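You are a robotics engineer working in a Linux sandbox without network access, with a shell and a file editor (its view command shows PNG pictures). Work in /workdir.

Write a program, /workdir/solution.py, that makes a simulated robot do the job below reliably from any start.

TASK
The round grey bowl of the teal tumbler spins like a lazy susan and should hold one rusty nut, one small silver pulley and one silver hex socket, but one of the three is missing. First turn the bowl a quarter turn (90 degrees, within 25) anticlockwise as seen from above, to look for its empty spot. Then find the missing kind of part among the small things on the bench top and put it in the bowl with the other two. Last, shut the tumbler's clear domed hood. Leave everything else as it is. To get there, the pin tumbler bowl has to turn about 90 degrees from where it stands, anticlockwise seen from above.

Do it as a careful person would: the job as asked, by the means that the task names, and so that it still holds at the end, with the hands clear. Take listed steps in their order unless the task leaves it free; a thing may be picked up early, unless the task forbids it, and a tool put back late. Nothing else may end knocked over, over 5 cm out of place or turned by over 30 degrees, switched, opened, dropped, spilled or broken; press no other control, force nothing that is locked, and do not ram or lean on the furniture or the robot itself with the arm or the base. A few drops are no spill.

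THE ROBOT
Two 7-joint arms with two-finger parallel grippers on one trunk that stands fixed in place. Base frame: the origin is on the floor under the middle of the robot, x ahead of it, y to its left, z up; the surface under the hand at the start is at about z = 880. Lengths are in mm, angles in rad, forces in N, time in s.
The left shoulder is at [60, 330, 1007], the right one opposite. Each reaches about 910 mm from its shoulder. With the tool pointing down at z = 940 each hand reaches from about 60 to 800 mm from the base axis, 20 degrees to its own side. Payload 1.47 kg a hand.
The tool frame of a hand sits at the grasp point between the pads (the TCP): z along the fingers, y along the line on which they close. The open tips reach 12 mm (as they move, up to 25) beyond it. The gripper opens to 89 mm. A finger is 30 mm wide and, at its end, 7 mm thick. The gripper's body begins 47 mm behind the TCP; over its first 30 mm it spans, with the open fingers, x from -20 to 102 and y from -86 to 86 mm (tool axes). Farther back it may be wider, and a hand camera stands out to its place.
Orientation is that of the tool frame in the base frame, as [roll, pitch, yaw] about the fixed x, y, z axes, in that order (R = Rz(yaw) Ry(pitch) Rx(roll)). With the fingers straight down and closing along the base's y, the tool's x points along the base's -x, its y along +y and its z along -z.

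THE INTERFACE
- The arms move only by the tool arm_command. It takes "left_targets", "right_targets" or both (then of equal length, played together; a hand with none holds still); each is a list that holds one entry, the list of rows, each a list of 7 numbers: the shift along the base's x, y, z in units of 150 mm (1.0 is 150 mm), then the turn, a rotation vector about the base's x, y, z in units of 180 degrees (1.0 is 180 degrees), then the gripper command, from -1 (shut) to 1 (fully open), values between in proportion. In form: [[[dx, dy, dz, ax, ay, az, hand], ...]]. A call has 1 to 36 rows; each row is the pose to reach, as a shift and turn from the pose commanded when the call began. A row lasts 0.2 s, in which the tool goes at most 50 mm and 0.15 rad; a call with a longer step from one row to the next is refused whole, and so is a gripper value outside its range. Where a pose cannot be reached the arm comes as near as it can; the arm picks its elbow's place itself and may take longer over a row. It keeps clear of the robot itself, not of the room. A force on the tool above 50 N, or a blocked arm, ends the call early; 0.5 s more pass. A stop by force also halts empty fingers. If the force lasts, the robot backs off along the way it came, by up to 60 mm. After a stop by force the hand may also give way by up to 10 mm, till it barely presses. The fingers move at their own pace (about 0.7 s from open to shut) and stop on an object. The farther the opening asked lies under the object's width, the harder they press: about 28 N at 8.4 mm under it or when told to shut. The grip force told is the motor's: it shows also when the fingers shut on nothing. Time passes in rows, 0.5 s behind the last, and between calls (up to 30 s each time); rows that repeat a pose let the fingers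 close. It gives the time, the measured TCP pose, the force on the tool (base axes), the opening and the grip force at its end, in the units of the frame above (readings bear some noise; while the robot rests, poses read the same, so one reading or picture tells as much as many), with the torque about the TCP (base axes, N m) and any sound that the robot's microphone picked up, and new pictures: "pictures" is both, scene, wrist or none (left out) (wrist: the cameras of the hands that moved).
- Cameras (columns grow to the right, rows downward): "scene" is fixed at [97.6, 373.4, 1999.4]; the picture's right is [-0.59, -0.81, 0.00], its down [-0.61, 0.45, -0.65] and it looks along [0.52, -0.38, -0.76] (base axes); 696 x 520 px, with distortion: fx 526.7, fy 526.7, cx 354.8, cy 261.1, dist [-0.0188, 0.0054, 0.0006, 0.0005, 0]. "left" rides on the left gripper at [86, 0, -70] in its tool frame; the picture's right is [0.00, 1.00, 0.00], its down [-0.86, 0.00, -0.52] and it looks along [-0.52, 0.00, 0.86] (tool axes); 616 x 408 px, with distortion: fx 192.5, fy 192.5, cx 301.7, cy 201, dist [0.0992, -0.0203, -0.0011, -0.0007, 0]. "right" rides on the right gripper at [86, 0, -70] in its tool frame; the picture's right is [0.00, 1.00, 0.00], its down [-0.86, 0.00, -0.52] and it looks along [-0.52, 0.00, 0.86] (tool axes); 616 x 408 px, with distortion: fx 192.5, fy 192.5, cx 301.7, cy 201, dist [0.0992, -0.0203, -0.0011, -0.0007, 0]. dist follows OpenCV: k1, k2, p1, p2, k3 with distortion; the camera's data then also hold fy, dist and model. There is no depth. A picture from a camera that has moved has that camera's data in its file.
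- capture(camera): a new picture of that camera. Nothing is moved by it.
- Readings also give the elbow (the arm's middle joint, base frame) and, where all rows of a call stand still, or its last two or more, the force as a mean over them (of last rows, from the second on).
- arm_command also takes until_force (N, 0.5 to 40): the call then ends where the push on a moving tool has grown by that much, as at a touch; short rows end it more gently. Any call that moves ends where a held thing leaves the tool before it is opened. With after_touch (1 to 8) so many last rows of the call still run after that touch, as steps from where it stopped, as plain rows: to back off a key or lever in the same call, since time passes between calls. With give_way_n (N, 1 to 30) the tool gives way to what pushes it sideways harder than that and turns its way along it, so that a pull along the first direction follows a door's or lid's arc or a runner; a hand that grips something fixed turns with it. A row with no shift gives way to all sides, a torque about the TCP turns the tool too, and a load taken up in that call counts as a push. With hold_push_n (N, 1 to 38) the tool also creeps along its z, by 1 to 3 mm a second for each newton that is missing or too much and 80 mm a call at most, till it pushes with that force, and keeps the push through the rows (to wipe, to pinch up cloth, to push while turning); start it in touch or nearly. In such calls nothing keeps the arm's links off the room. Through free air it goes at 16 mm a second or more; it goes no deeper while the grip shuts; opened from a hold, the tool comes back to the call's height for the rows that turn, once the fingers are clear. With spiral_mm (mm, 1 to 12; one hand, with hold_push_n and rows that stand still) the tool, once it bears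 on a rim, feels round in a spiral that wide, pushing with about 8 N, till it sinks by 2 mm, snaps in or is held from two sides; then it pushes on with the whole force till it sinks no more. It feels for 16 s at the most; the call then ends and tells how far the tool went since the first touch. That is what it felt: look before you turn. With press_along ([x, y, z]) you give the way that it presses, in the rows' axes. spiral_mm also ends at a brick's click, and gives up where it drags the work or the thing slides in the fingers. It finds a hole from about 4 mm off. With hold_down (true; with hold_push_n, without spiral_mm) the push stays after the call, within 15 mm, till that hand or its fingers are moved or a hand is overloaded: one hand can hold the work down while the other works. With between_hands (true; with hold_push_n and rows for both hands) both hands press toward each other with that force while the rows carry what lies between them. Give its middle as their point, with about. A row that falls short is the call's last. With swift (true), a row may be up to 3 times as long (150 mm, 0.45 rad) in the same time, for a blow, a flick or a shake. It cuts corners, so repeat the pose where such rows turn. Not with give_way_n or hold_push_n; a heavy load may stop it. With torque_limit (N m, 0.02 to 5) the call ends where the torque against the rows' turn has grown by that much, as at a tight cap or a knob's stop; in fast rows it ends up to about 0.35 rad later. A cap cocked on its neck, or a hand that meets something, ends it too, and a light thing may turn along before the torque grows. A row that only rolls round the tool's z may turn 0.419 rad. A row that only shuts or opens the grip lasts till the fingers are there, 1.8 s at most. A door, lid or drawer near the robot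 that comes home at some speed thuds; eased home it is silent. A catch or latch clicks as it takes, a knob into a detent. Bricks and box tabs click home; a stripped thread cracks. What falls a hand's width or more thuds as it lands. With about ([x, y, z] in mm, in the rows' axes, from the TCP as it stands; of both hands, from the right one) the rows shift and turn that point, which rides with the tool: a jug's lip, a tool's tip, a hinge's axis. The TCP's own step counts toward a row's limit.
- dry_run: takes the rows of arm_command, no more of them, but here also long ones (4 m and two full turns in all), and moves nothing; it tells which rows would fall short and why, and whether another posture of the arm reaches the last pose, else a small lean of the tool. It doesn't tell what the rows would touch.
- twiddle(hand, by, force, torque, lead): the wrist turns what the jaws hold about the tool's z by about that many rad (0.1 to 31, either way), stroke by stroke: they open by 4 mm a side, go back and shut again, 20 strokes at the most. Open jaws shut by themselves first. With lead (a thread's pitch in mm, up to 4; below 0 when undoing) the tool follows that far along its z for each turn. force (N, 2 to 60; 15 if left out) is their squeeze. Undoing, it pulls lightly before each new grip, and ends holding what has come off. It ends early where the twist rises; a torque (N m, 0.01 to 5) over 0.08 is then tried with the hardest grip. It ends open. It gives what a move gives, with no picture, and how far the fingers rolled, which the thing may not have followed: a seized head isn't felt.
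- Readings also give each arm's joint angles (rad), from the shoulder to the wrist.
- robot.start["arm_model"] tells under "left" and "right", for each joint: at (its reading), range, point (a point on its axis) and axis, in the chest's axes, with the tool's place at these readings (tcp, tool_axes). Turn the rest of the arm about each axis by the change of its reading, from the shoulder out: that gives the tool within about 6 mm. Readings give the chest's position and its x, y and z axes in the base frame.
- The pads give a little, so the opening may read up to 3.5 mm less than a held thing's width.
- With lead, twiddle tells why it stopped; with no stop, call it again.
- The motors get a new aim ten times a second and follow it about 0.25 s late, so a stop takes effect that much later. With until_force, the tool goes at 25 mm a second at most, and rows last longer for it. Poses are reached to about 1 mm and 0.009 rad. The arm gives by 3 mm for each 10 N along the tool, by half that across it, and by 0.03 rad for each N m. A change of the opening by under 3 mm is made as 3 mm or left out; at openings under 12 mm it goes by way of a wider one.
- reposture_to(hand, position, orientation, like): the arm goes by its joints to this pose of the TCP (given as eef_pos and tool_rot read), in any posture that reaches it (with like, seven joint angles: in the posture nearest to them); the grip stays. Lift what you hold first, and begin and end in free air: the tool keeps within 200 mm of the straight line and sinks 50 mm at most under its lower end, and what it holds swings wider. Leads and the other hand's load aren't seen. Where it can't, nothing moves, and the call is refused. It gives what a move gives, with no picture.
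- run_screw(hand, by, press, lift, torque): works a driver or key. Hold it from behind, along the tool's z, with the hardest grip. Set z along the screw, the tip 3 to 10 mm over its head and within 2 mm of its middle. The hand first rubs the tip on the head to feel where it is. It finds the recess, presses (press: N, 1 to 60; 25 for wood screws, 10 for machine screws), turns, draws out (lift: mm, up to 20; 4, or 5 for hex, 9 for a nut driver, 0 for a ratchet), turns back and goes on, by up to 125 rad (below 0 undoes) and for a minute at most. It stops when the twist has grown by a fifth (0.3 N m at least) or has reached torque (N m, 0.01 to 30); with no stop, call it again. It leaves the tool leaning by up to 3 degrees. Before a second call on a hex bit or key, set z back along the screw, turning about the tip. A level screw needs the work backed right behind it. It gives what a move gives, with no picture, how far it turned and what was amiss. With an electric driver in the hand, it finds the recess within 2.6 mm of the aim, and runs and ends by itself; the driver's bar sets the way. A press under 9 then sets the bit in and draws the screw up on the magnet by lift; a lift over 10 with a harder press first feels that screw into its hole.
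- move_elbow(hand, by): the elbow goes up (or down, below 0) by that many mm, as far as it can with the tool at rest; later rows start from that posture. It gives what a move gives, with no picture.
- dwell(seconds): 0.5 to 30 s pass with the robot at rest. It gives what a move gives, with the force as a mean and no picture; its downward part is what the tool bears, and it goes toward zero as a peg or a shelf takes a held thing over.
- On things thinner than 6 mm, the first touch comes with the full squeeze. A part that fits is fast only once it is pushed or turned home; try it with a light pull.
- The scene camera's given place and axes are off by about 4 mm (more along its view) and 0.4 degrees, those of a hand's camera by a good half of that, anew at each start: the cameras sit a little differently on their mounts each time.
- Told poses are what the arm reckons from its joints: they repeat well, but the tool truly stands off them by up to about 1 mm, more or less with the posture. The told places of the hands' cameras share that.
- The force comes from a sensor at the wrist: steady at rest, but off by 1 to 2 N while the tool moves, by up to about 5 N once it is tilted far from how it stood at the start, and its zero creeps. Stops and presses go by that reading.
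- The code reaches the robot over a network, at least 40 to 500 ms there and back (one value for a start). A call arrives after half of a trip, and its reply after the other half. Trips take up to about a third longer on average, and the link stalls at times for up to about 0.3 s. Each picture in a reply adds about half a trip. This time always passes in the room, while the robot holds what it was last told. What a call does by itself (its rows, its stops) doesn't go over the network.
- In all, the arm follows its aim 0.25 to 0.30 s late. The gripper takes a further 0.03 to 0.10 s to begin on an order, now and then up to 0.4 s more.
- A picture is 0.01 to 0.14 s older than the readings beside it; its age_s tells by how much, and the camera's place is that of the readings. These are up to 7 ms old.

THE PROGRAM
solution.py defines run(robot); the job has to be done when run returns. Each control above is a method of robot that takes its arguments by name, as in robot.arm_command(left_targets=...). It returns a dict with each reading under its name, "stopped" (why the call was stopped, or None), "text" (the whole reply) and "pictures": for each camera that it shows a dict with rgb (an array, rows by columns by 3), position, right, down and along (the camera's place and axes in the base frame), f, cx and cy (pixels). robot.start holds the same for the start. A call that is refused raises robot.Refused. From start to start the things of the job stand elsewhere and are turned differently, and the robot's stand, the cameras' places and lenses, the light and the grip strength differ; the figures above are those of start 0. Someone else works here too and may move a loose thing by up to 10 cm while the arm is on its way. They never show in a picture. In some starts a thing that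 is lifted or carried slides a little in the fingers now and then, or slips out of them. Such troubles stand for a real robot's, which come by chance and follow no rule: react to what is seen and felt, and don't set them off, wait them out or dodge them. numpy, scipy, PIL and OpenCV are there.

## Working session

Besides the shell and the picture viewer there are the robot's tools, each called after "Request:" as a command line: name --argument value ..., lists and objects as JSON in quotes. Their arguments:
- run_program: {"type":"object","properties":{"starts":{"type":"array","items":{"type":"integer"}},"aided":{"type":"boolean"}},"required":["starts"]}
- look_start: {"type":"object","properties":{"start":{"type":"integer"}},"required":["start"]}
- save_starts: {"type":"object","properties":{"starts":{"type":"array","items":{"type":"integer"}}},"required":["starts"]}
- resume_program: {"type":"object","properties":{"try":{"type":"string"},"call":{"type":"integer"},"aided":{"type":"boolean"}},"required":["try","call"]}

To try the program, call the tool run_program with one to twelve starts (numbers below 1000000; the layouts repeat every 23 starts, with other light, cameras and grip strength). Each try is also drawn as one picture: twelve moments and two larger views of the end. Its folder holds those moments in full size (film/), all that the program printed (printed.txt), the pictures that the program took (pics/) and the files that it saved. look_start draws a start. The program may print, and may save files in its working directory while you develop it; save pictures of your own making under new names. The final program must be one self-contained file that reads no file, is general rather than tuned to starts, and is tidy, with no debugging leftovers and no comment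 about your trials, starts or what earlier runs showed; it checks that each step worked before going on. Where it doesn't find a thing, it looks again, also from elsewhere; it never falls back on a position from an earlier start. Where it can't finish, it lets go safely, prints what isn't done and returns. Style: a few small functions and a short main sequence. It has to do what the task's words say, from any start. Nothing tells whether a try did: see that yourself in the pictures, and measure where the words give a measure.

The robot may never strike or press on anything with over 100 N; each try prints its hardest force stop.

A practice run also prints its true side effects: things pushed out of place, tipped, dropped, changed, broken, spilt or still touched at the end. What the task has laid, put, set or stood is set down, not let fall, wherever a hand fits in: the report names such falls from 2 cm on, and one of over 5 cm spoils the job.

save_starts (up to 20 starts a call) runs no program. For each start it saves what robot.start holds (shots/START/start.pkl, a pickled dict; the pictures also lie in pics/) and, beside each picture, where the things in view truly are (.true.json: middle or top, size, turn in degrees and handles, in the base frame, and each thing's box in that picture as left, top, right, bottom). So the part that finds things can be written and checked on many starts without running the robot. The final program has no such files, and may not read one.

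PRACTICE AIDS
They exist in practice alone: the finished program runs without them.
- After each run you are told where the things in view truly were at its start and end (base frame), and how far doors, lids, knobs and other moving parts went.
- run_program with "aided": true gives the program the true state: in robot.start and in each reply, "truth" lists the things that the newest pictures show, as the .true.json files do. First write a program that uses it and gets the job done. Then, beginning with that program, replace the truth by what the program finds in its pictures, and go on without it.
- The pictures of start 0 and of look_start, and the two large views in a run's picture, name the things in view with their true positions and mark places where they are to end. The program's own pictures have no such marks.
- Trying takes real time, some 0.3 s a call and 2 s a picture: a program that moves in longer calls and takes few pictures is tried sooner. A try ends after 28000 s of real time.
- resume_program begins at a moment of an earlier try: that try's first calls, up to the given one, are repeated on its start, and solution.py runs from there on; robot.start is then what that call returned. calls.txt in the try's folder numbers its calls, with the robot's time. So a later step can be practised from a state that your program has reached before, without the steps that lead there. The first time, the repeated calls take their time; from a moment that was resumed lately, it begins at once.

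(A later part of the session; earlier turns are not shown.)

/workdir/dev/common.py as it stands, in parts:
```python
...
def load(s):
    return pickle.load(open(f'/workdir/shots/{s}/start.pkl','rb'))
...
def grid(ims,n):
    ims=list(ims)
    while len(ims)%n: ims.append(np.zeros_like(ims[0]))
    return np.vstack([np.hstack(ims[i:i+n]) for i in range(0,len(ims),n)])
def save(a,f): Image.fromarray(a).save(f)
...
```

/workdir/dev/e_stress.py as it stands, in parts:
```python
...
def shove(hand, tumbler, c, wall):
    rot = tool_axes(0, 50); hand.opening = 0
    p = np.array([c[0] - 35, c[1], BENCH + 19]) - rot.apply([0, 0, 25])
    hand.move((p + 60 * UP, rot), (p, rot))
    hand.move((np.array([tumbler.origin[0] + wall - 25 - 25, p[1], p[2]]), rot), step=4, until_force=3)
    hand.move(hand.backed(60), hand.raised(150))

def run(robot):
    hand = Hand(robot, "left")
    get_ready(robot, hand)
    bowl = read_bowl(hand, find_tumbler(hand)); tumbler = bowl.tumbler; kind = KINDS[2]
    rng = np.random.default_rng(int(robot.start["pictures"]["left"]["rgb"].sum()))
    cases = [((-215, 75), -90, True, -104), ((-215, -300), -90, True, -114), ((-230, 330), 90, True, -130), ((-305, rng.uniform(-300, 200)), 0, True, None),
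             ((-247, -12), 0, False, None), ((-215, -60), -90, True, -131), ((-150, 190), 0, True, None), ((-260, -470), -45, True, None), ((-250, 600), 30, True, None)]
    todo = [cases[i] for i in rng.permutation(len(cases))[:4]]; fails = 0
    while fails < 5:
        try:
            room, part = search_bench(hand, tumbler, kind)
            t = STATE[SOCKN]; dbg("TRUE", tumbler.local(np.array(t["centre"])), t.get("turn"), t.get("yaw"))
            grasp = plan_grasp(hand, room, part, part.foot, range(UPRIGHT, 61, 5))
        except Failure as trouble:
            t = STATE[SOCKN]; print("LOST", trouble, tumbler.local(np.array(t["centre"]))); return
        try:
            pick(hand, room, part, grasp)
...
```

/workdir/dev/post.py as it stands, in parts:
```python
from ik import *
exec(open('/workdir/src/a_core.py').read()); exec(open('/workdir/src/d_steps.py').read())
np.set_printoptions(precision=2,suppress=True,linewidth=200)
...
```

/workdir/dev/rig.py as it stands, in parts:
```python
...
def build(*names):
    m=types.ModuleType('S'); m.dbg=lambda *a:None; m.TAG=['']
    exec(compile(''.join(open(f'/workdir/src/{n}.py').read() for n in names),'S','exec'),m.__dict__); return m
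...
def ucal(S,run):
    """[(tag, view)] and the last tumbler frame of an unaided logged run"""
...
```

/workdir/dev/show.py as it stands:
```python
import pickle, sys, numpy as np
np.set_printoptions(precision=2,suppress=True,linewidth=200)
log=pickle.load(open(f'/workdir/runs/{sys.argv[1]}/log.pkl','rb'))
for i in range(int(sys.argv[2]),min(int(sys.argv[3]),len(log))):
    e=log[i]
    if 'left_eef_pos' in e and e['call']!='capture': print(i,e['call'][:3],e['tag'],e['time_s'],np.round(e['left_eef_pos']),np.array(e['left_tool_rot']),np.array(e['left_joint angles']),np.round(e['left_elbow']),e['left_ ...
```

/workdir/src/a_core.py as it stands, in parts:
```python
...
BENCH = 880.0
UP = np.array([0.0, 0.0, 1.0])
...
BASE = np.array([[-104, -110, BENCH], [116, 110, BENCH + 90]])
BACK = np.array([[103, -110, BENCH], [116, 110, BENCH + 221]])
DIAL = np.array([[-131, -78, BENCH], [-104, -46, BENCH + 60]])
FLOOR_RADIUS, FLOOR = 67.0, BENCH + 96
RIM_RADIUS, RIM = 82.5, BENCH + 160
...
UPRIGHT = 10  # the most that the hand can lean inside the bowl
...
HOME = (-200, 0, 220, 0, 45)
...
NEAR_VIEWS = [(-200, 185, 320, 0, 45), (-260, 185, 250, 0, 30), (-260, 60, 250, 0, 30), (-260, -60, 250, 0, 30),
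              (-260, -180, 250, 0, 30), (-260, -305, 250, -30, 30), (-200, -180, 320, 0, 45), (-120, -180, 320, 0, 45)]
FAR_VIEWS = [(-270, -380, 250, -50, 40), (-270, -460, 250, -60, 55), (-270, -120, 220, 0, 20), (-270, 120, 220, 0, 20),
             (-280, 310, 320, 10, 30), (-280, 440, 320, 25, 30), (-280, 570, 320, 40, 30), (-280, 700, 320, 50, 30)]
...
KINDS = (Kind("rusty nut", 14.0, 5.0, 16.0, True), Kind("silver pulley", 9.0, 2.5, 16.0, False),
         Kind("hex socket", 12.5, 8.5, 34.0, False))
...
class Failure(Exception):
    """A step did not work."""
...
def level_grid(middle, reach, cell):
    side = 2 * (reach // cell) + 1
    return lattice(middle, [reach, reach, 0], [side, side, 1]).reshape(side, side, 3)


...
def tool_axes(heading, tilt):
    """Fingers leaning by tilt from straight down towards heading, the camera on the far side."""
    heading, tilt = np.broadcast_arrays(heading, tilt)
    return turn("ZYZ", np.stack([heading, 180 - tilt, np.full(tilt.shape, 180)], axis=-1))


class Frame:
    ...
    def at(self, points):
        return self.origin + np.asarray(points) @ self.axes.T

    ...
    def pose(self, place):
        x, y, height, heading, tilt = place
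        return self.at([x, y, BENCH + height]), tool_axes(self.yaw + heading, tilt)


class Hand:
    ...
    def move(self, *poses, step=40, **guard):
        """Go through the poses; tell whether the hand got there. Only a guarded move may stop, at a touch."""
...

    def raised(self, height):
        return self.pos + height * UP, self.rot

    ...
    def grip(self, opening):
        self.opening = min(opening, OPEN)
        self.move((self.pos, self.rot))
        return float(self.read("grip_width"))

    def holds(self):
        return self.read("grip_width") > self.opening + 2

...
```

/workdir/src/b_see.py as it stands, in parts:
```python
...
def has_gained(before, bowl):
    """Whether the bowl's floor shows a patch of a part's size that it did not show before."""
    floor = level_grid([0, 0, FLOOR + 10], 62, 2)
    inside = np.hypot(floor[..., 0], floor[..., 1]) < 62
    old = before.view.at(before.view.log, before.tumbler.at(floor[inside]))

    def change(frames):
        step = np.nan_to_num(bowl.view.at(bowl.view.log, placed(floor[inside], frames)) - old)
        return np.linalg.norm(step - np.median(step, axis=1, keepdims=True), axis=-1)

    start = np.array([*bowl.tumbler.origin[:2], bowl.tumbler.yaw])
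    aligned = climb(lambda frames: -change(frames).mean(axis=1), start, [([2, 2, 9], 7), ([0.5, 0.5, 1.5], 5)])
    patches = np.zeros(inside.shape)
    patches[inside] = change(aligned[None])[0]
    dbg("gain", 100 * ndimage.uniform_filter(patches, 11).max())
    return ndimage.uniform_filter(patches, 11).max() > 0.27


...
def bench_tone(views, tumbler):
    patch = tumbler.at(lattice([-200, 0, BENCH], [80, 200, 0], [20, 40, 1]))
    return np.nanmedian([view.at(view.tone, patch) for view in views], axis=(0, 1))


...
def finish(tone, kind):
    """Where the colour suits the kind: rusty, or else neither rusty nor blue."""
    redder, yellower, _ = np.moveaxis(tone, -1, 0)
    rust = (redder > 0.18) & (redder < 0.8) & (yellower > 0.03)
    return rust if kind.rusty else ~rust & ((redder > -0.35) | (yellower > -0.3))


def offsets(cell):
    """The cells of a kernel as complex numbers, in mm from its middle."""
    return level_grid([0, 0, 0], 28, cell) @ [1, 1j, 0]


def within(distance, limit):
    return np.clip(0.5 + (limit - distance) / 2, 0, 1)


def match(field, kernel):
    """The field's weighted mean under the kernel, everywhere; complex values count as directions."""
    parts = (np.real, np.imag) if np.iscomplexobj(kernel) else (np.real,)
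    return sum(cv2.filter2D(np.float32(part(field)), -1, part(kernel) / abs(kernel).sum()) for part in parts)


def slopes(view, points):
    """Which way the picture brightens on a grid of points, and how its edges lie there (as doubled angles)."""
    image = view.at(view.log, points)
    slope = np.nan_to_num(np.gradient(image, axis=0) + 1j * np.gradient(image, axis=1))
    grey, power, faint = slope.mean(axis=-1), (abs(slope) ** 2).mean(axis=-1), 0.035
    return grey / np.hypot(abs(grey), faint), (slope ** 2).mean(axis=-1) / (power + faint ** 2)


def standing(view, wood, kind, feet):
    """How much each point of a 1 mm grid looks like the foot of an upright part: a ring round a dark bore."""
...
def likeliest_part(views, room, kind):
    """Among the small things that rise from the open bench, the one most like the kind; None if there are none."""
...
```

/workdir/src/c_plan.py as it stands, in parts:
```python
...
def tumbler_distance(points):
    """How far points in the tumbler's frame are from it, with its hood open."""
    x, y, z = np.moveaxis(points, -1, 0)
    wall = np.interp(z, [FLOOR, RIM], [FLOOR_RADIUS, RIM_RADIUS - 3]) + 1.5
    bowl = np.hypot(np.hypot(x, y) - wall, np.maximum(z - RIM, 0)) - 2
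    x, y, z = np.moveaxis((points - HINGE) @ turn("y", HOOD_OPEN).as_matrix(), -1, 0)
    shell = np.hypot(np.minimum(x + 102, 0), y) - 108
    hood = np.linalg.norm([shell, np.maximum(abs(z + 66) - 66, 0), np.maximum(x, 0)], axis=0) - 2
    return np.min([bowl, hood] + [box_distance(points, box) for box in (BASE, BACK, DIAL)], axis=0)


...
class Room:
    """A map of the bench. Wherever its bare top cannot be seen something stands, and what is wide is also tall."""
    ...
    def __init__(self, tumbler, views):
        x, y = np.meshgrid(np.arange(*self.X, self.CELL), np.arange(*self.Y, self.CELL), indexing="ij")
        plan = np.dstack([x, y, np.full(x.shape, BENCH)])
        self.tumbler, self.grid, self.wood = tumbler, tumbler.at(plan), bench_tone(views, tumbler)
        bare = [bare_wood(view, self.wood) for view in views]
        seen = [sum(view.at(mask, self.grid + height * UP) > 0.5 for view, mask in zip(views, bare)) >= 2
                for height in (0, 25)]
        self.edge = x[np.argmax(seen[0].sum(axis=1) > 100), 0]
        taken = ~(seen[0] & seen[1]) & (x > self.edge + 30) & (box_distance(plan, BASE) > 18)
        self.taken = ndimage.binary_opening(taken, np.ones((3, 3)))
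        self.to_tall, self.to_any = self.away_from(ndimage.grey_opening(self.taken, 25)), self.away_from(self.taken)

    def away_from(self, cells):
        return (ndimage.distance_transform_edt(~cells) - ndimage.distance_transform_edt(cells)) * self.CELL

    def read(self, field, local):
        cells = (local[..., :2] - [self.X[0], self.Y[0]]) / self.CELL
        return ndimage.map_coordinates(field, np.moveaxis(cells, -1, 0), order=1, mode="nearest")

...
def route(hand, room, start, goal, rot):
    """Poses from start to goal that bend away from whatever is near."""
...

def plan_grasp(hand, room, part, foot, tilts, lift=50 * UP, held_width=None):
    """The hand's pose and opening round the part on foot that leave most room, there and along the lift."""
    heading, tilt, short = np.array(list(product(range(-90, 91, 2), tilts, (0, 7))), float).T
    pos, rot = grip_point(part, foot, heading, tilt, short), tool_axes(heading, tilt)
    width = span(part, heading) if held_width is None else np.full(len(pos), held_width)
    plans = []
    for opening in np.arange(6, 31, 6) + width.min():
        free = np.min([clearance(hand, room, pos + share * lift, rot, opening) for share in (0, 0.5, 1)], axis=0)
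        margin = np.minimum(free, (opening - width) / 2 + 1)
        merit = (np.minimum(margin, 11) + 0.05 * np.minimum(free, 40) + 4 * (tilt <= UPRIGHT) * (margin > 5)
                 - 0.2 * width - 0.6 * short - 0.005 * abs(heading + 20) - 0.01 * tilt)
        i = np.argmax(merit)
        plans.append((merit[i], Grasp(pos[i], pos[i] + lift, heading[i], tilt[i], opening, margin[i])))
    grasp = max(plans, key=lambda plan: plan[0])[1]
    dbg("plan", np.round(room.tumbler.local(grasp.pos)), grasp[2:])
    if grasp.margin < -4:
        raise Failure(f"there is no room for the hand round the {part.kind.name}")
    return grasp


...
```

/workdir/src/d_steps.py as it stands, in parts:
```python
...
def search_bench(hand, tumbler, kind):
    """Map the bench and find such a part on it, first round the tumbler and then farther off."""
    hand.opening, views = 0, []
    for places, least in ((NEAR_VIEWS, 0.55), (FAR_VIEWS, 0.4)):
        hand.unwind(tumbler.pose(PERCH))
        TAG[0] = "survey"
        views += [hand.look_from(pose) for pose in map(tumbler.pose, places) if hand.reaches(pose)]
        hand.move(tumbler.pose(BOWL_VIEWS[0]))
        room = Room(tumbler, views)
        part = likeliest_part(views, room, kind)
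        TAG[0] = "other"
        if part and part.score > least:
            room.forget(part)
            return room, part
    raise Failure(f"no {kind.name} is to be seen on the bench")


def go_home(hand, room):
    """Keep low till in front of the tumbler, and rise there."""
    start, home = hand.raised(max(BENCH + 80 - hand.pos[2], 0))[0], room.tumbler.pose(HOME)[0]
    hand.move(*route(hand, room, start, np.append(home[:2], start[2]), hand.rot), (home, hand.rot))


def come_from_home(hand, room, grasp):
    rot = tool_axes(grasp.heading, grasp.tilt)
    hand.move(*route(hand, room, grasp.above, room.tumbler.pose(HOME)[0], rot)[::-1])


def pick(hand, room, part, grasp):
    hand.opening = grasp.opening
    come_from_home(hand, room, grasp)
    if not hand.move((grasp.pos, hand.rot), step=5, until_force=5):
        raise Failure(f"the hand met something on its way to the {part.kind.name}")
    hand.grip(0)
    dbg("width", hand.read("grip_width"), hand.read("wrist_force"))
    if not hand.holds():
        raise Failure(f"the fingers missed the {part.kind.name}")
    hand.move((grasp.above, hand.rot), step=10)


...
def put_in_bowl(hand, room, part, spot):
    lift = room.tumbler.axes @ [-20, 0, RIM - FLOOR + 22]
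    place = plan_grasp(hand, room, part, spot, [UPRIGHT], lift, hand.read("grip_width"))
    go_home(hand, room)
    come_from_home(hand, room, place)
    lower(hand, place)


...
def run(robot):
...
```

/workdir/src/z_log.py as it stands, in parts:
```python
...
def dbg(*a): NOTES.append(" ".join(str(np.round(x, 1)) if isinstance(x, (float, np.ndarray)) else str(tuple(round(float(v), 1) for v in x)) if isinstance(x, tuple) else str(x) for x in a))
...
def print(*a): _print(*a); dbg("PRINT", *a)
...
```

```bash
cd /workdir && cat > dev/t_room.py <<'E'
import sys; sys.path.insert(0,'/workdir/dev')
from rig import *
def groups(V):
    out=[];cur=[]
    for t,v in V:
        if t=='survey':
            if len(cur)>=8 and np.linalg.norm(v.position-cur[0].position)<8: out.append(cur); cur=[]
            cur.append(v)
        elif cur: out.append(cur); cur=[]
    return out+([cur] if cur else [])
def mapimg(S,room):
    a=np.full(room.taken.shape+(3,),230,np.uint8); a[room.taken]=(120,120,255); a[room.to_tall<0]=(60,60,60)
    def px(x,y): return int((y-room.Y[0])/2),int((x-room.X[0])/2)
    for x0,y0,x1,y1 in ((-114,-510,126,-250),(-130,270,130,610)): cv2.rectangle(a,px(x0,y0),px(x1,y1),(255,0,0),1)
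    return a[::-1,::-1]
if __name__=='__main__':
    S=build('a_core','b_see','c_plan')
    V,T=ucal(S,sys.argv[1]); G=groups(V); print([len(g) for g in G]); g=G[int(sys.argv[2])]
    ims=[mapimg(S,S.Room(T,g[:8]))]+([mapimg(S,S.Room(T,g))] if len(g)>8 else [])
    m=np.hstack(ims)
    pics=np.hstack([cv2.resize(g[i].rgb.astype(np.uint8),None,fx=.89,fy=.89) for i in map(int,sys.argv[3:])])
    W=max(m.shape[1],pics.shape[1]); save(np.vstack([np.pad(x,((0,0),(0,W-x.shape[1]),(0,0))) for x in (m,pics)]),'/tmp/m.png')
E
python dev/t_room.py 013_start25 3 0 12 13; python dev/show.py 013_start25 283 286; python dev/show.py 013_start25 437 439;  python - <<'E'
import pickle
log=pickle.load(open('/workdir/runs/013_start25/log.pkl','rb'))
for k,t in log[283]['state'].items():
    if 'oven' in k or 'button' in k or 'dial' in k: print(t)
E
```

```text
[8, 8, 8, 8, 16, 16, 16, 16, 16]
283 arm survey 394.1 [ 463.  128. 1180.] [-3.14 -1.05  0.  ] [-0.06 -0.78  0.53  2.48 -0.25  0.41  0.71] [-111.  294. 1248.] 0.0 [0.3, -0.1, -0.8] 
284 arm other 416.0 [ 496.  420. 1005.] [ 3.1  -0.89  1.46] [-1.32 -0.73  1.3   2.33 -0.23  0.85  1.55] [  63.  139. 1235.] 30.8 [-3.3, -4.1, 2.5] stopped in row 28 (left hand): the force on the tool passed its limit 
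285 arm other 420.2 [ 462.  130. 1100.] [ 3.11 -0.89  1.46] [-1.27 -0.83  1.56  1.57 -0.06  1.68  1.68] [  47.  109. 1206.] 36.4 [0.1, -1.0, -0.2] 
437 arm survey 608.1 [ 463.  130. 1180.] [ 3.13 -1.04  0.01] [-0.05 -0.77  0.52  2.48 -0.24  0.41  0.7 ] [-110.  295. 1249.] 0.0 [0.0, 0.1, -0.2] 
438 arm other 629.0 [ 506.  406. 1124.] [-3.11 -1.03 -0.35] [ 0.62 -0.9  -0.84  2.59 -0.34  0.3  -0.36] [ -87.  483. 1216.] 21.6 [-5.6, -3.0, 1.4] stopped in row 18 (left hand): the force on the tool passed its limit 
{'name': 'powder coat oven door', 'centre': [535.0, 570.0, 1068.0], 'handles': [[504.0, 570.0, 1138.0]], 'moves': 'turns', 'axis': [0.0, -1.0, 0.0], 'pivot': [532.0, 570.0, 968.0], 'now': -0.0, 'shut_open': [0.0, 85.0]}
{'name': 'paint shaker timer dial', 'centre': [541.0, -332.0, 924.0], 'handles': [[534.0, -332.0, 924.0]], 'moves': 'turns', 'axis': [1.0, 0.0, 0.0], 'pivot': [550.0, -332.0, 924.0], 'now': 0.0, 'shut_open': [0.0, 120.0]}
{'name': 'powder coat oven timer dial', 'centre': [531.0, 448.0, 924.0], 'handles': [[524.0, 448.0, 924.0]], 'moves': 'turns', 'axis': [1.0, 0.0, 0.0], 'pivot': [540.0, 448.0, 924.0], 'now': 0.0, 'shut_open': [0.0, 120.0]}
{'name': 'pin tumbler start button', 'centre': [556.0, 190.0, 905.0], 'handles': [[553.0, 190.0, 905.0]], 'moves': 'slides', 'axis': [1.0, 0.0, 0.0], 'now': -0.0, 'shut_open': [0.0, 3.0]}
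{'name': 'paint shaker start button', 'centre': [546.0, -170.0, 905.0], 'handles': [[543.0, -170.0, 905.0]], 'moves': 'slides', 'axis': [1.0, 0.0, 0.0], 'now': -0.0, 'shut_open': [0.0, 3.0]}
{'name': 'powder coat oven heat dial', 'centre': [531.0, 570.0, 924.0], 'handles': [[524.0, 570.0, 924.0]], 'moves': 'turns', 'axis': [1.0, 0.0, 0.0], 'pivot': [540.0, 570.0, 924.0], 'now': 0.0, 'shut_open': [0.0, 120.0]}
{'name': 'pin tumbler timer dial', 'centre': [551.0, 68.0, 924.0], 'handles': [[544.0, 68.0, 924.0]], 'moves': 'turns', 'axis': [1.0, 0.0, 0.0], 'pivot': [560.0, 68.0, 924.0], 'now': 0.0, 'shut_open': [0.0, 120.0]}
{'name': 'powder coat oven', 'centre': [670.0, 570.0, 1022.0], 'size': [340.0, 260.0, 284.0], 'yaw': -90.0, 'tilt': 0, 'foot_top_z': [880.0, 1164.0]}
{'name': 'powder coat oven start button', 'centre': [536.0, 690.0, 905.0], 'handles': [[533.0, 690.0, 905.0]], 'moves': 'slides', 'axis': [1.0, 0.0, 0.0], 'now': -0.0, 'shut_open': [0.0, 3.0]}
{'name': 'laser engraver timer dial', 'centre': [511.0, 918.0, 924.0], 'handles': [[504.0, 918.0, 924.0]], 'moves': 'turns', 'axis': [1.0, 0.0, 0.0], 'pivot': [520.0, 918.0, 924.0], 'now': 0.0, 'shut_open': [0.0, 120.0]}
{'name': 'laser engraver power dial', 'centre': [511.0, 1070.0, 924.0], 'handles': [[504.0, 1070.0, 924.0]], 'moves': 'turns', 'axis': [1.0, 0.0, 0.0], 'pivot': [520.0, 1070.0, 924.0], 'now': 0.0, 'shut_open': [0.0, 120.0]}Traceback (most recent call last):
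  File "/workdir/dev/t_room.py", line 21, in <module>
    pics=np.hstack([cv2.resize(g[i].rgb.astype(np.uint8),None,fx=.89,fy=.89) for i in map(int,sys.argv[3:])])
                               ~^^^
IndexError: list index out of range
```

View /tmp/m.png

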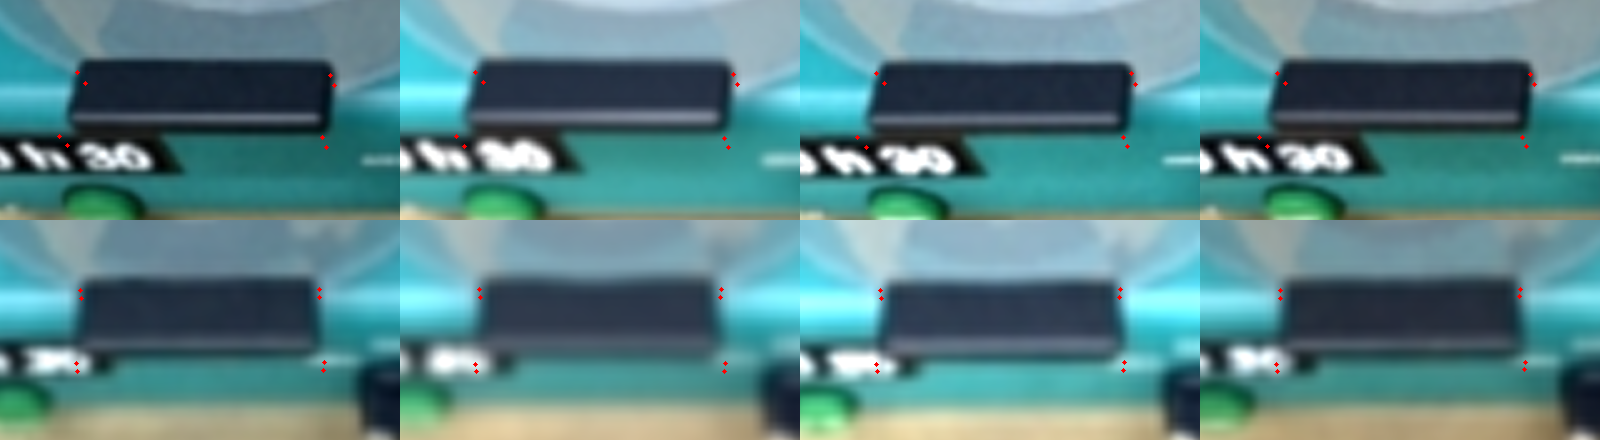

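```bash
cd /workdir && python dev/t_room.py 013_start25 4 0 13 14
```

```text
[8, 8, 8, 8, 16, 16, 16, 16, 16]
```

View /tmp/m.png

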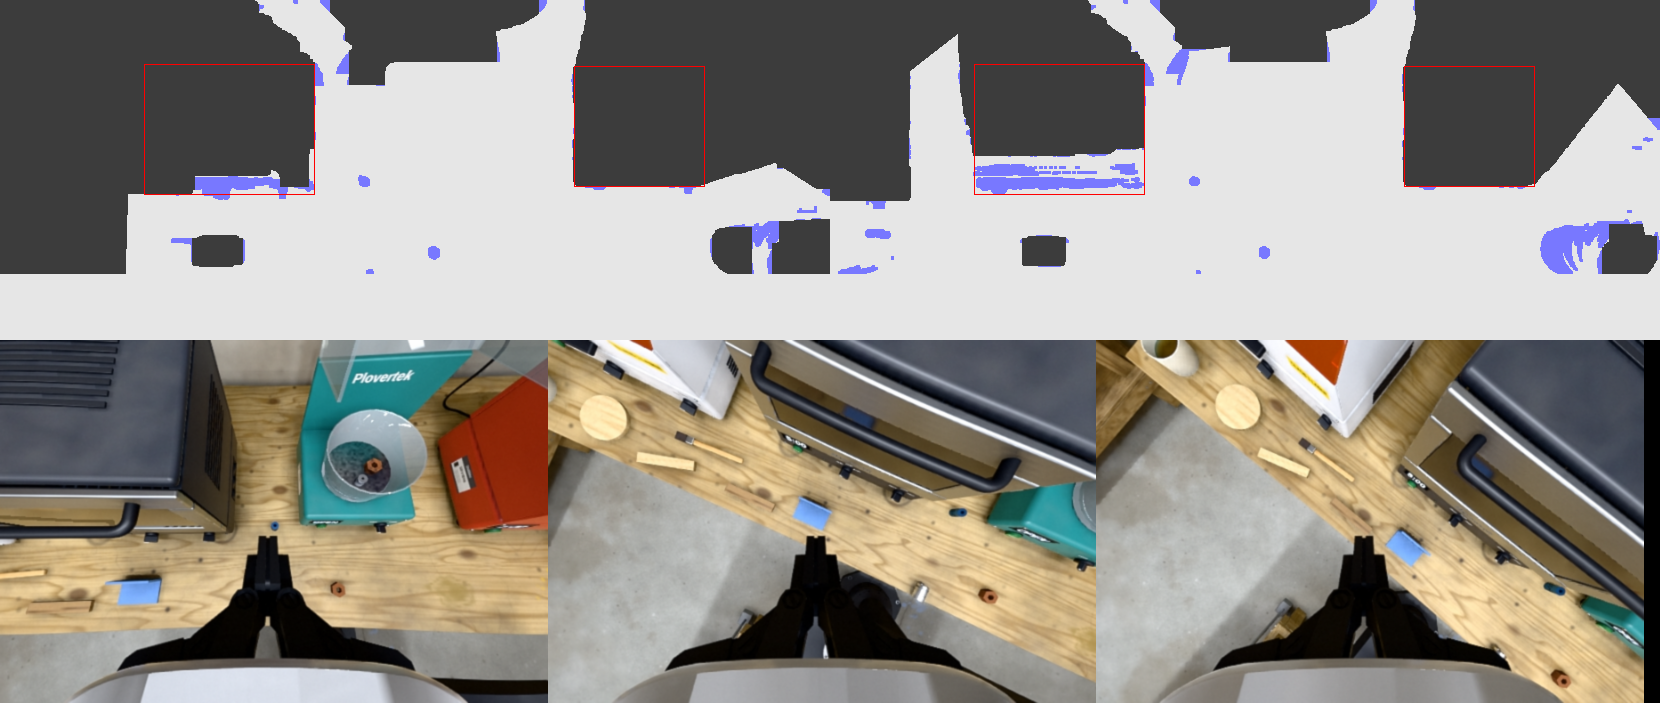

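```bash
cd /workdir && python - <<'E'
p='src/c_plan.py'; s=open(p).read()
a='''        self.to_tall, self.to_any = self.away_from(ndimage.grey_opening(self.taken, 25)), self.away_from(self.taken)
'''
b='''        tall = ndimage.grey_opening(ndimage.grey_closing(self.taken, 19), 25)  # closed, as mirrors show wood too
        self.to_tall, self.to_any = self.away_from(tall), self.away_from(self.taken)
'''
assert a in s; open(p,'w').write(s.replace(a,b))
E
cat > dev/t_all.py <<'E'
import sys; sys.path.insert(0,'/workdir/dev')
from t_room import *
from multiprocessing import Pool
S=build('a_core','b_see','c_plan'); cv2.setNumThreads(1)
def job(run):
    V,T=ucal(S,run); G=groups(V); out=[]; ims=[]
    G=[g for g in G if len(g)>8][:1]+G[:1]
    for g in G:
        room=S.Room(T,g); ims.append(mapimg(S,room))
        def wall(p,d):
            pts=np.array(p,float)+np.outer(np.arange(0,200,.5),d); v=room.read(room.to_tall,pts); k=np.argmax(v<0); return pts[k]@abs(np.array(d))
        side=[wall([x,-170,0],[0,-1,0]) for x in (-90,-40,10,60)]
        sf=[wall([-180,y,0],[1,0,0]) for y in (-270,-400)]
        of=[wall([-180,y,0],[1,0,0]) for y in (290,350,420,520)]
        out.append(f'{run} {len(g)} side {np.array(side)+250} shaker front {np.array(sf)+114} oven front {np.array(of)+126} can {room.read(room.to_tall,np.array([[-239,-580,0],[-239,-526,0]]))}')
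    return out,ims
if __name__=='__main__':
    runs=sorted(r for r in os.listdir('runs') if r[:3] in sys.argv[1:] or r in sys.argv[1:]); I=[]
    for o,ims in Pool(2).imap(job,runs): print('\n'.join(o)); I+=ims
    save(grid([cv2.resize(i,None,fx=.5,fy=.5,interpolation=cv2.INTER_AREA) for i in I],4),'/tmp/m.png')
E
python dev/t_all.py 011 012 013
```

```text
011_start100 8 side [2.5 2.5 2.5 2.5] shaker front [-2.5 -2.5] oven front [ 1.5  1.5  1.5 -6.5] can [-51.  -4.]
011_start112 8 side [2.5 2.5 0.5 2.5] shaker front [ 1.5 -0.5] oven front [ 1.5  1.5  1.5 -8.5] can [-49.  -4.]
012_start104 8 side [2.5 2.5 0.5 2.5] shaker front [-2.5 -0.5] oven front [ 1.5  1.5  1.5 -8.5] can [-48.5  -4. ]
012_start107 8 side [2.5 2.5 0.5 2.5] shaker front [-0.5 -0.5] oven front [ 1.5  3.5  3.5 -8.5] can [-49.7  -4. ]
012_start108 8 side [2.5 2.5 2.5 2.5] shaker front [-0.5 -0.5] oven front [ 1.5  3.5  3.5 -8.5] can [-50.   4.]
012_start111 8 side [2.5 2.5 0.5 2.5] shaker front [-0.5 -0.5] oven front [ 1.5  5.5  5.5 -8.5] can [-49.3  -2. ]
012_start114 8 side [2.5 2.5 0.5 2.5] shaker front [-0.5 -0.5] oven front [  1.5   3.5   3.5 -10.5] can [-50.9  -4. ]
012_start115 8 side [2.5 2.5 0.5 4.5] shaker front [-0.5 -0.5] oven front [ 3.5  7.5  7.5 -2.5] can [-49.6  -4. ]
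012_start120 8 side [2.5 2.5 0.5 4.5] shaker front [-0.5 -0.5] oven front [ 1.5  1.5  3.5 -6.5] can [-50.  -2.]
012_start135 8 side [2.5 2.5 0.5 2.5] shaker front [-2.5 -2.5] oven front [ 1.5  3.5  3.5 -8.5] can [-45.   2.]
013_start24 8 side [2.5 2.5 0.5 2.5] shaker front [-0.5 -0.5] oven front [ 3.5  5.5  5.5 -4.5] can [-48.1  -2. ]
013_start25 16 side [2.5 2.5 0.5 2.5] shaker front [-0.5 -0.5] oven front [9.5 9.5 7.5 5.5] can [-32.5   2. ]
013_start25 8 side [4.5 4.5 2.5 2.5] shaker front [-0.5 -0.5] oven front [ 1.5  7.5  5.5 -2.5] can [-48.5  -4. ]
013_start31 8 side [2.5 2.5 0.5 2.5] shaker front [-0.5 -0.5] oven front [ 1.5  3.5  5.5 -4.5] can [-49.7  -4. ]
013_start34 8 side [2.5 2.5 0.5 2.5] shaker front [-2.5 -0.5] oven front [ -0.5   3.5   1.5 -10.5] can [-49.  -2.]
```

View /tmp/m.png

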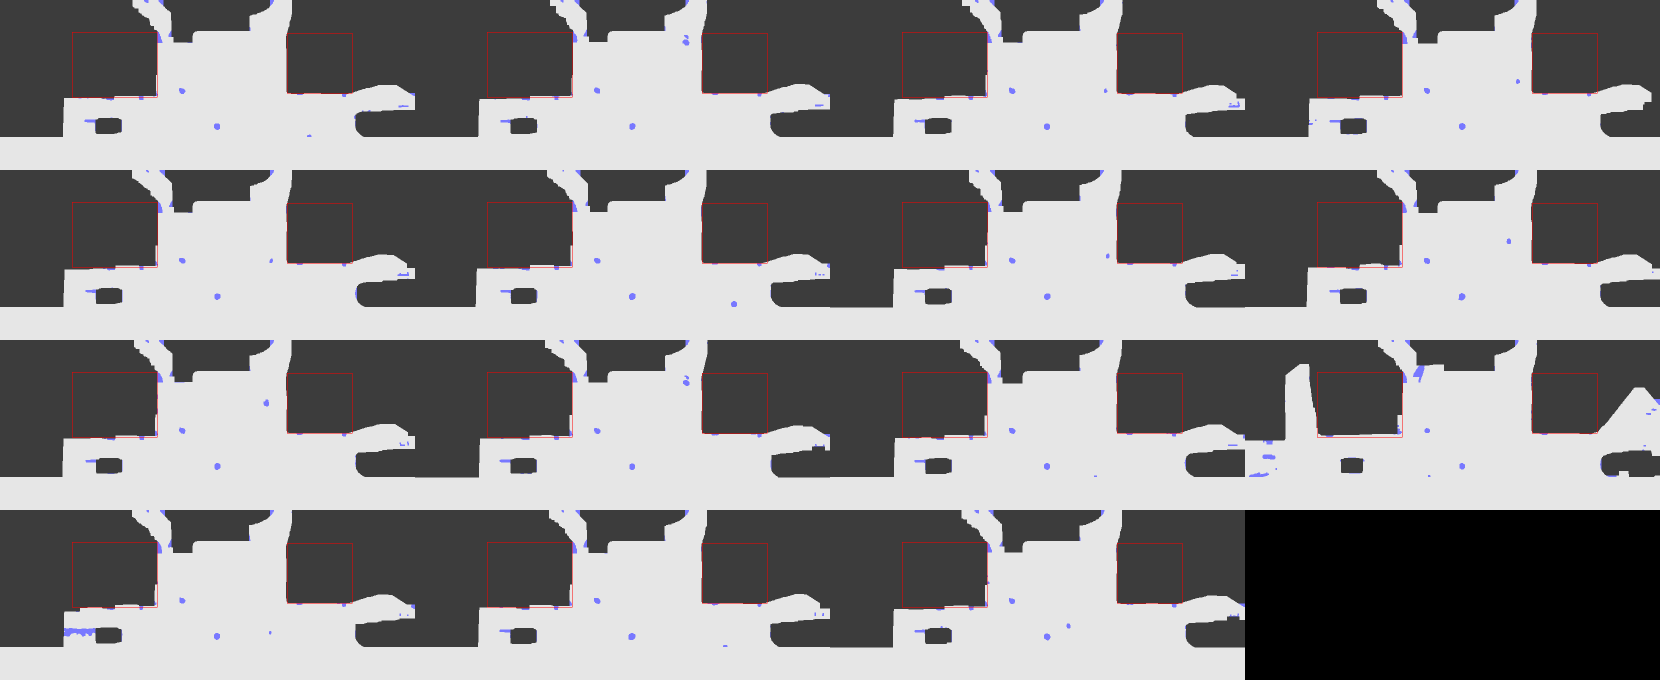

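```bash
cd /workdir && cat > dev/t_all2.py <<'E'
import sys; sys.path.insert(0,'/workdir/dev')
from t_room import *
from multiprocessing import Pool
S=build('a_core','b_see','c_plan'); cv2.setNumThreads(1)
def job(run):
    V,T=ucal(S,run); G=groups(V); out=[]
    S.dbg=lambda *a: out.append(f'{run[4:]} {n} '+' | '.join(a[1:]))
    G=G[:6] if run[:3]=='013' else G[:1]
    for g in G:
        n=len(g); S.likeliest_part(g,S.Room(T,g),S.KINDS[2])
    return out
if __name__=='__main__':
    runs=sorted(r for r in os.listdir('runs') if r[:3] in sys.argv[1:] or r in sys.argv[1:])
    for o in Pool(2).imap(job,runs): print('\n'.join(o))
E
time python dev/t_all2.py 011 012 013
```

```text
start100 8 0.90 [-291. -329.] None | 0.46 [-95. 259.] 0 | 0.43 [-132.  345.] 80
start112 8 0.61 [  80. -185.] None | 0.46 [-93. 258.] 0 | 0.41 [-130.  346.] 80
start104 8 0.87 [-108. -200.] None | 0.45 [-93. 260.] 0 | 0.41 [-130.  348.] 80
start107 8 0.93 [ -70. -189.] None | 0.93 [ -70. -189.] None | 0.48 [-95. 258.] 0
start108 8 0.95 [-108. -183.] None | 0.95 [-108. -183.] None | 0.95 [-108. -183.] None
start111 8 0.95 [-276. -371.] None | 0.47 [-130.  346.] 80 | 0.47 [-91. 255.] 0
start114 8 0.92 [ -88. -210.] None | 0.44 [-101.  262.] 170 | 0.33 [-114.  167.] 80
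start115 8 0.89 [ -31. -157.] None | 0.47 [-104.  261.] 160 | 0.47 [-104.  262.] 160
start120 8 0.96 [  -2. -166.] None | 0.45 [-93. 256.] 0 | 0.44 [-130.  344.] 80
start135 8 0.57 [  78. -186.] None | 0.50 [-95. 258.] 0 | 0.46 [-130.  346.] 80
start24 8 0.87 [-295. -153.] None | 0.48 [-94. 259.] 0 | 0.44 [-102.  264.] 170
start24 8 0.98 [-254. -216.] None | 0.43 [-133.  329.] 80 | 0.37 [-114.  167.] 80
start24 8 0.79 [-159.  197.] 0 | 0.44 [-133.  330.] 80 | 0.36 [-114.  168.] 80
start24 8 0.84 [-149.  -58.] 90 | 0.48 [-89. 260.] 0 | 0.43 [-133.  330.] 80
start24 8 0.68 [-126.   80.] 0 | 0.43 [-133.  330.] 80 | 0.37 [-114.  167.] 80
start24 8 0.69 [-126.   80.] 0 | 0.49 [-94. 260.] 0 | 0.46 [-100.  262.] 170
start25 8 0.95 [-231. -176.] None | 0.48 [-89. 259.] 0 | 0.46 [-101.  263.] 170
start25 8 0.77 [-275. -475.] 140 | 0.46 [-92. 259.] 0 | 0.43 [-132.  328.] 80
start25 8 0.84 [-210.  -86.] 0 | 0.45 [-91. 259.] 0 | 0.42 [-132.  328.] 80
start25 8 0.81 [-150.  192.] 0 | 0.43 [-101.  263.] 170 | 0.42 [-131.  329.] 80
start25 16 0.58 [-299.  167.] 0 | 0.49 [-129.  467.] 80 | 0.40 [-209.  800.] 100
start25 16 0.56 [-300.  167.] 0 | 0.50 [-129.  467.] 80 | 0.41 [-211.  797.] 90
start31 8 0.92 [-291. -330.] None | 0.45 [-95. 258.] 0 | 0.42 [-130.  346.] 80
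start31 8 0.65 [-135. -289.] 90 | 0.48 [-94. 259.] 0 | 0.46 [-130.  348.] 80
start31 8 0.71 [-134. -363.] 20 | 0.46 [-97. 259.] 0 | 0.43 [-130.  346.] 80
start31 8 0.78 [-189. -295.] 0 | 0.47 [-92. 259.] 0 | 0.43 [-130.  346.] 80
start31 8 0.78 [-184. -294.] 0 | 0.45 [-97. 258.] 0 | 0.42 [-130.  346.] 80
start31 8 0.77 [-211.  -86.] 10 | 0.48 [-91. 257.] 0 | 0.43 [-130.  346.] 80
start34 8 0.94 [-206.  -53.] None | 0.47 [-103.  261.] 170 | 0.45 [-106.  262.] 170
start34 8 0.47 [-93. 258.] 0 | 0.38 [-152.  279.] None | 0.33 [-84. 136.] 90
start34 8 0.48 [-93. 258.] 0 | 0.38 [-152.  279.] None | 0.33 [-116.  167.] 80
start34 8 0.46 [-104.  260.] 170 | 0.45 [-106.  262.] 170 | 0.39 [-152.  279.] None
start34 8 0.47 [-97. 259.] 0 | 0.39 [-152.  279.] None | 0.33 [-79. 133.] 80
start34 8 0.46 [-93. 258.] 0 | 0.44 [-106.  260.] 170 | 0.38 [-152.  279.] None
real	2m59.556s
user	5m27.104s
sys	0m5.137s
```

```bash
cd /workdir
cat > /tmp/g.py <<'E'
import sys; sys.path.insert(0,'/workdir/dev')
from t_room import *
S=build('a_core','b_see','c_plan'); K=S.KINDS[2]; rows=[]
for run in ('011_start112','012_start135'):
    V,T=ucal(S,run); g=groups(V)[0]; wood=S.bench_tone(g,T); feet=S.level_grid(np.array([792,-105,880.]),34,1); ims=[]
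    for i,v in enumerate(g):
        tops, z = feet + K.height * S.UP, S.offsets(1)
        (rising, edges), outward = S.slopes(v, tops), np.exp(1j * np.angle(z))
        bore = S.match(rising, S.within(abs(abs(z) - K.bore), 1.3) * outward)
        rim = S.match(edges, S.within(abs(abs(z) - K.radius + 1), 1.3) * outward ** 2)
        col = S.match(S.finish(v.at(v.tone, tops) - wood, K), S.within(abs(z), K.radius - 2))
        s=S.standing(v,wood,K,feet)[26:43,26:43]; a,b=np.unravel_index(s.argmax(),s.shape); a+=26;b+=26
        print(run,i,'%.2f'%s.max(),a-34,b-34,'bore %.2f rim %.2f col %.2f'%(bore[a,b],rim[a,b],col[a,b]))
        ims.append(cv2.resize(np.nan_to_num(v.at(v.rgb,tops))[::-1,::-1].clip(0,255).astype(np.uint8),None,fx=2.5,fy=2.5))
    rows+=ims
save(grid(rows,8),'/tmp/m.png')
E
python /tmp/g.py
```

```text
011_start112 0 0.06 -1 -3 bore 0.22 rim 0.12 col 1.00
011_start112 1 0.00 -1 -2 bore 0.02 rim -0.00 col 0.24
011_start112 2 0.07 1 -1 bore 0.29 rim 0.30 col 0.36
011_start112 3 0.20 2 -1 bore 0.49 rim 0.35 col 0.47
011_start112 4 0.25 3 -1 bore 0.56 rim 0.36 col 0.53
011_start112 5 0.09 -1 7 bore 0.28 rim 0.16 col 1.00
011_start112 6 0.80 3 -1 bore 0.93 rim 0.59 col 0.93
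011_start112 7 0.80 2 0 bore 0.90 rim 0.61 col 0.96
012_start135 0 0.05 3 -5 bore 0.21 rim 0.11 col 1.00
012_start135 1 0.00 3 -5 bore 0.00 rim 0.00 col 0.02
012_start135 2 0.02 4 0 bore 0.20 rim 0.21 col 0.18
012_start135 3 0.14 3 0 bore 0.37 rim 0.34 col 0.45
012_start135 4 0.25 3 0 bore 0.53 rim 0.36 col 0.55
012_start135 5 0.07 2 7 bore 0.31 rim 0.09 col 1.00
012_start135 6 0.72 3 -1 bore 0.91 rim 0.53 col 1.00
012_start135 7 0.73 3 -1 bore 0.91 rim 0.55 col 0.98
```

View /tmp/m.png

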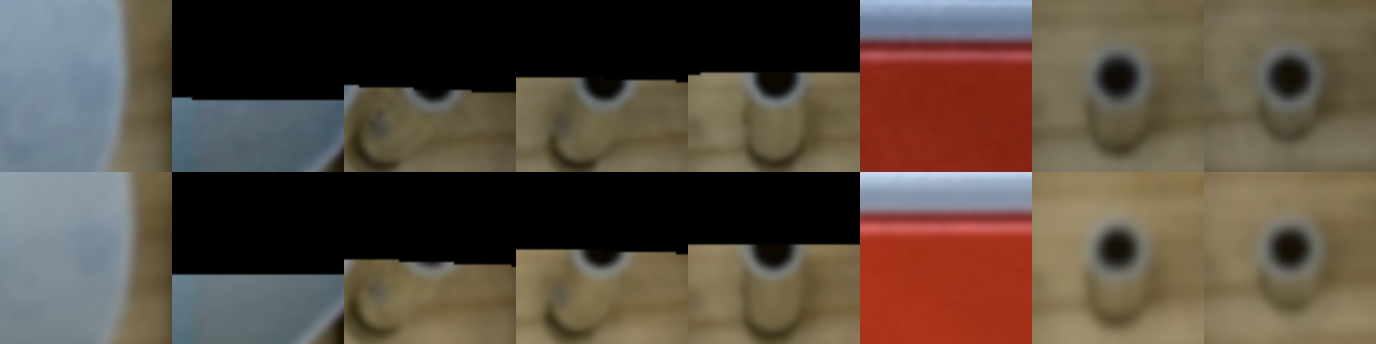

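```bash
cd /workdir && cat > dev/ed.py <<'E'
def edit(p,*pairs):
    p='/workdir/'+p; s=open(p).read()
    for a,b in pairs:
        assert s.count(a)==1,(p,a,s.count(a)); s=s.replace(a,b)
    open(p,'w').write(s)
E
python - <<'E'
import sys; sys.path.insert(0,'dev')
from ed import edit
edit('src/a_core.py',
('''DIAL = np.array([[-131, -78, BENCH], [-104, -46, BENCH + 60]])
''','''DIAL = np.array([[-126, -78, BENCH], [-104, -46, BENCH + 60]])
BUTTON = np.array([[-115, 46, BENCH], [-104, 74, BENCH + 40]])
'''),
('''              (-260, -180, 250, 0, 30), (-260, -305, 250, -30, 30), (-200, -180, 320, 0, 45), (-120, -180, 320, 0, 45)]''',
'''              (-260, -180, 250, 0, 30), (-260, -305, 250, -30, 30), (-210, -160, 250, 0, 50),
              (-200, -180, 320, 0, 45), (-120, -180, 320, 0, 45)]'''),
('''    def raised(self, height):''','''    def feel_way(self, *poses, force=10):
        """Go slowly through poses that should be free, and give up at a touch."""
        if not self.move(*poses, until_force=force):
            raise Failure("the hand met something on its way")

    def raised(self, height):'''))
edit('src/b_see.py',
('''    dbg("gain", 100 * ndimage.uniform_filter(patches, 11).max())
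    return ndimage.uniform_filter(patches, 11).max() > 0.27''','''    dbg("gain", 100 * ndimage.uniform_filter(patches, 11).max())
    return ndimage.uniform_filter(patches, 11).max() > 0.3'''))
edit('src/c_plan.py',
("(BASE, BACK, DIAL)], axis=0)","(BASE, BACK, DIAL, BUTTON)], axis=0)"),
('''def plan_grasp(hand, room, part, foot, tilts, lift=50 * UP, held_width=None):
    """The hand's pose and opening round the part on foot that leave most room, there and along the lift."""
''','''def plan_grasp(hand, room, part, foot, tilts, rise=50, held_width=None):
    """The hand's pose and opening round the part on foot that leave most room, there and on the way up and out."""
    lift = room.tumbler.axes @ [-20, 0, rise]
'''))
edit('src/d_steps.py',
("(FAR_VIEWS, 0.4)","(FAR_VIEWS, 0.5)"),
('''def go_home(hand, room):
    """Keep low till in front of the tumbler, and rise there."""
    start, home = hand.raised(max(BENCH + 80 - hand.pos[2], 0))[0], room.tumbler.pose(HOME)[0]
    hand.move(*route(hand, room, start, np.append(home[:2], start[2]), hand.rot), (home, hand.rot))


def come_from_home(hand, room, grasp):
    rot = tool_axes(grasp.heading, grasp.tilt)
    hand.move(*route(hand, room, grasp.above, room.tumbler.pose(HOME)[0], rot)[::-1])
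''','''def way_home(hand, room, start, rot):
    """Poses that keep low till in front of the tumbler, and rise there."""
    home = room.tumbler.pose(HOME)[0]
    return route(hand, room, start, np.append(home[:2], start[2]), rot) + [(home, rot)]


def go_home(hand, room):
    start, rot = hand.raised(max(BENCH + 80 - hand.pos[2], 0))
    hand.move(*way_home(hand, room, start, rot))


def come_from_home(hand, room, grasp):
    home, *way = way_home(hand, room, grasp.above, tool_axes(grasp.heading, grasp.tilt))[::-1]
    hand.move(home)
    hand.feel_way(*way)
'''),
('''    if not hand.move((grasp.pos, hand.rot), step=5, until_force=5):
        raise Failure(f"the hand met something on its way to the {part.kind.name}")
''','''    hand.feel_way((grasp.pos + 15 * UP, hand.rot), (grasp.pos, hand.rot), force=5)
'''),
('''    if not hand.holds():
        raise Failure(f"the fingers missed the {part.kind.name}")
    hand.move((grasp.above, hand.rot), step=10)
''','''    if not (hand.holds() and hand.move((grasp.above, hand.rot), until_force=10)):
        hand.grip(grasp.opening)
        raise Failure(f"the {part.kind.name} did not come with the hand")
'''),
('''    lift = room.tumbler.axes @ [-20, 0, RIM - FLOOR + 22]
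    place = plan_grasp(hand, room, part, spot, [UPRIGHT], lift, hand.read("grip_width"))''','''    place = plan_grasp(hand, room, part, spot, [UPRIGHT], RIM - FLOOR + 22, hand.read("grip_width"))'''),
)
E
sed -n '/^def way_home/,/^def add_missing/p' src/d_steps.py
```

```text
def way_home(hand, room, start, rot):
    """Poses that keep low till in front of the tumbler, and rise there."""
    home = room.tumbler.pose(HOME)[0]
    return route(hand, room, start, np.append(home[:2], start[2]), rot) + [(home, rot)]


def go_home(hand, room):
    start, rot = hand.raised(max(BENCH + 80 - hand.pos[2], 0))
    hand.move(*way_home(hand, room, start, rot))


def come_from_home(hand, room, grasp):
    home, *way = way_home(hand, room, grasp.above, tool_axes(grasp.heading, grasp.tilt))[::-1]
    hand.move(home)
    hand.feel_way(*way)


def pick(hand, room, part, grasp):
    hand.opening = grasp.opening
    come_from_home(hand, room, grasp)
    hand.feel_way((grasp.pos + 15 * UP, hand.rot), (grasp.pos, hand.rot), force=5)
    hand.grip(0)
    dbg("width", hand.read("grip_width"), hand.read("wrist_force"))
    if not (hand.holds() and hand.move((grasp.above, hand.rot), until_force=10)):
        hand.grip(grasp.opening)
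        raise Failure(f"the {part.kind.name} did not come with the hand")


def lower(hand, place):
    """Sink towards the place till what is held touches down, let go of it and rise again."""
    try:
        hand.move((place.pos + 15 * UP, hand.rot), step=5, until_force=4)
        if hand.pos[2] > place.pos[2] + 25:
            raise Failure("something is in the way of the part")
        hand.move((place.pos - 15 * UP, hand.rot), step=2, until_force=3)
        dbg("touched down at", hand.pos - place.pos, hand.read("wrist_force"), hand.read("grip_width"))
        hand.grip(min(place.opening, hand.read("grip_width") + 14))
    finally:
        hand.move(hand.raised(15), (place.above, hand.rot), step=10)


def put_on_bench(hand, room, part):
    tilt = np.degrees(np.arccos(hand.rot.apply([0, 0, 1]) @ -UP))
    place = plan_grasp(hand, room, part, room.open_spot(), [tilt], held_width=hand.read("grip_width"))
    hand.move(*route(hand, room, hand.pos, place.above, hand.rot), (place.above, tool_axes(place.heading, tilt)))
    lower(hand, place)


def put_in_bowl(hand, room, part, spot):
    place = plan_grasp(hand, room, part, spot, [UPRIGHT], RIM - FLOOR + 22, hand.read("grip_width"))
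    go_home(hand, room)
    come_from_home(hand, room, place)
    lower(hand, place)


def bring(hand, room, part, spot):
    """Take the part to that spot in the bowl, or out onto the open bench if only a leaning hand can get at it."""
    grasp = plan_grasp(hand, room, part, part.foot, range(UPRIGHT, 61, 5))
    try:
        pick(hand, room, part, grasp)
        if grasp.tilt <= UPRIGHT:
            put_in_bowl(hand, room, part, spot)
        else:
            put_on_bench(hand, room, part)
    except Failure as trouble:
        print("Trying again:", trouble)
    with suppress(Failure):
        if hand.holds():
            go_home(hand, room)
            put_on_bench(hand, room, part)
    if hand.holds():
        raise Failure(f"the {part.kind.name} cannot be set down")
    go_home(hand, room)


def add_missing_part(hand, bowl):
```

```bash
cd /workdir && python - <<'E'
import sys; sys.path.insert(0,'dev')
from ed import edit
edit('src/a_core.py',("if not self.move(*poses, until_force=force):","if not self.move(*poses, step=8, until_force=force):"))
edit('src/d_steps.py',("(grasp.pos + 15 * UP, hand.rot), (grasp.pos, hand.rot), force=5)","(grasp.pos + 30 * UP, hand.rot), (grasp.pos, hand.rot), force=5)"))
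edit('dev/e_stress.py',("((-215, 75), -90, True, -104), ((-215, -300), -90, True, -114), ((-230, 330), 90, True, -130)","((-215, 0), -90, True, -104), ((-215, -370), -90, True, -114), ((-230, 380), 90, True, -130)"),
("((-215, -60), -90, True, -131), ","((-170, 90), 0, True, None), ((-60, -180), 0, True, None), "),("((-250, 600), 30","((-190, 600), 60"),("while fails < 5:","while fails < 7:"),
("wall - 25 - 25","wall - 25 - 27"))
E
cat src/a_core.py src/b_see.py src/c_plan.py src/d_steps.py dev/e_stress.py src/z_log.py > solution.py; python -m py_compile solution.py
```

```text
(no output)
```

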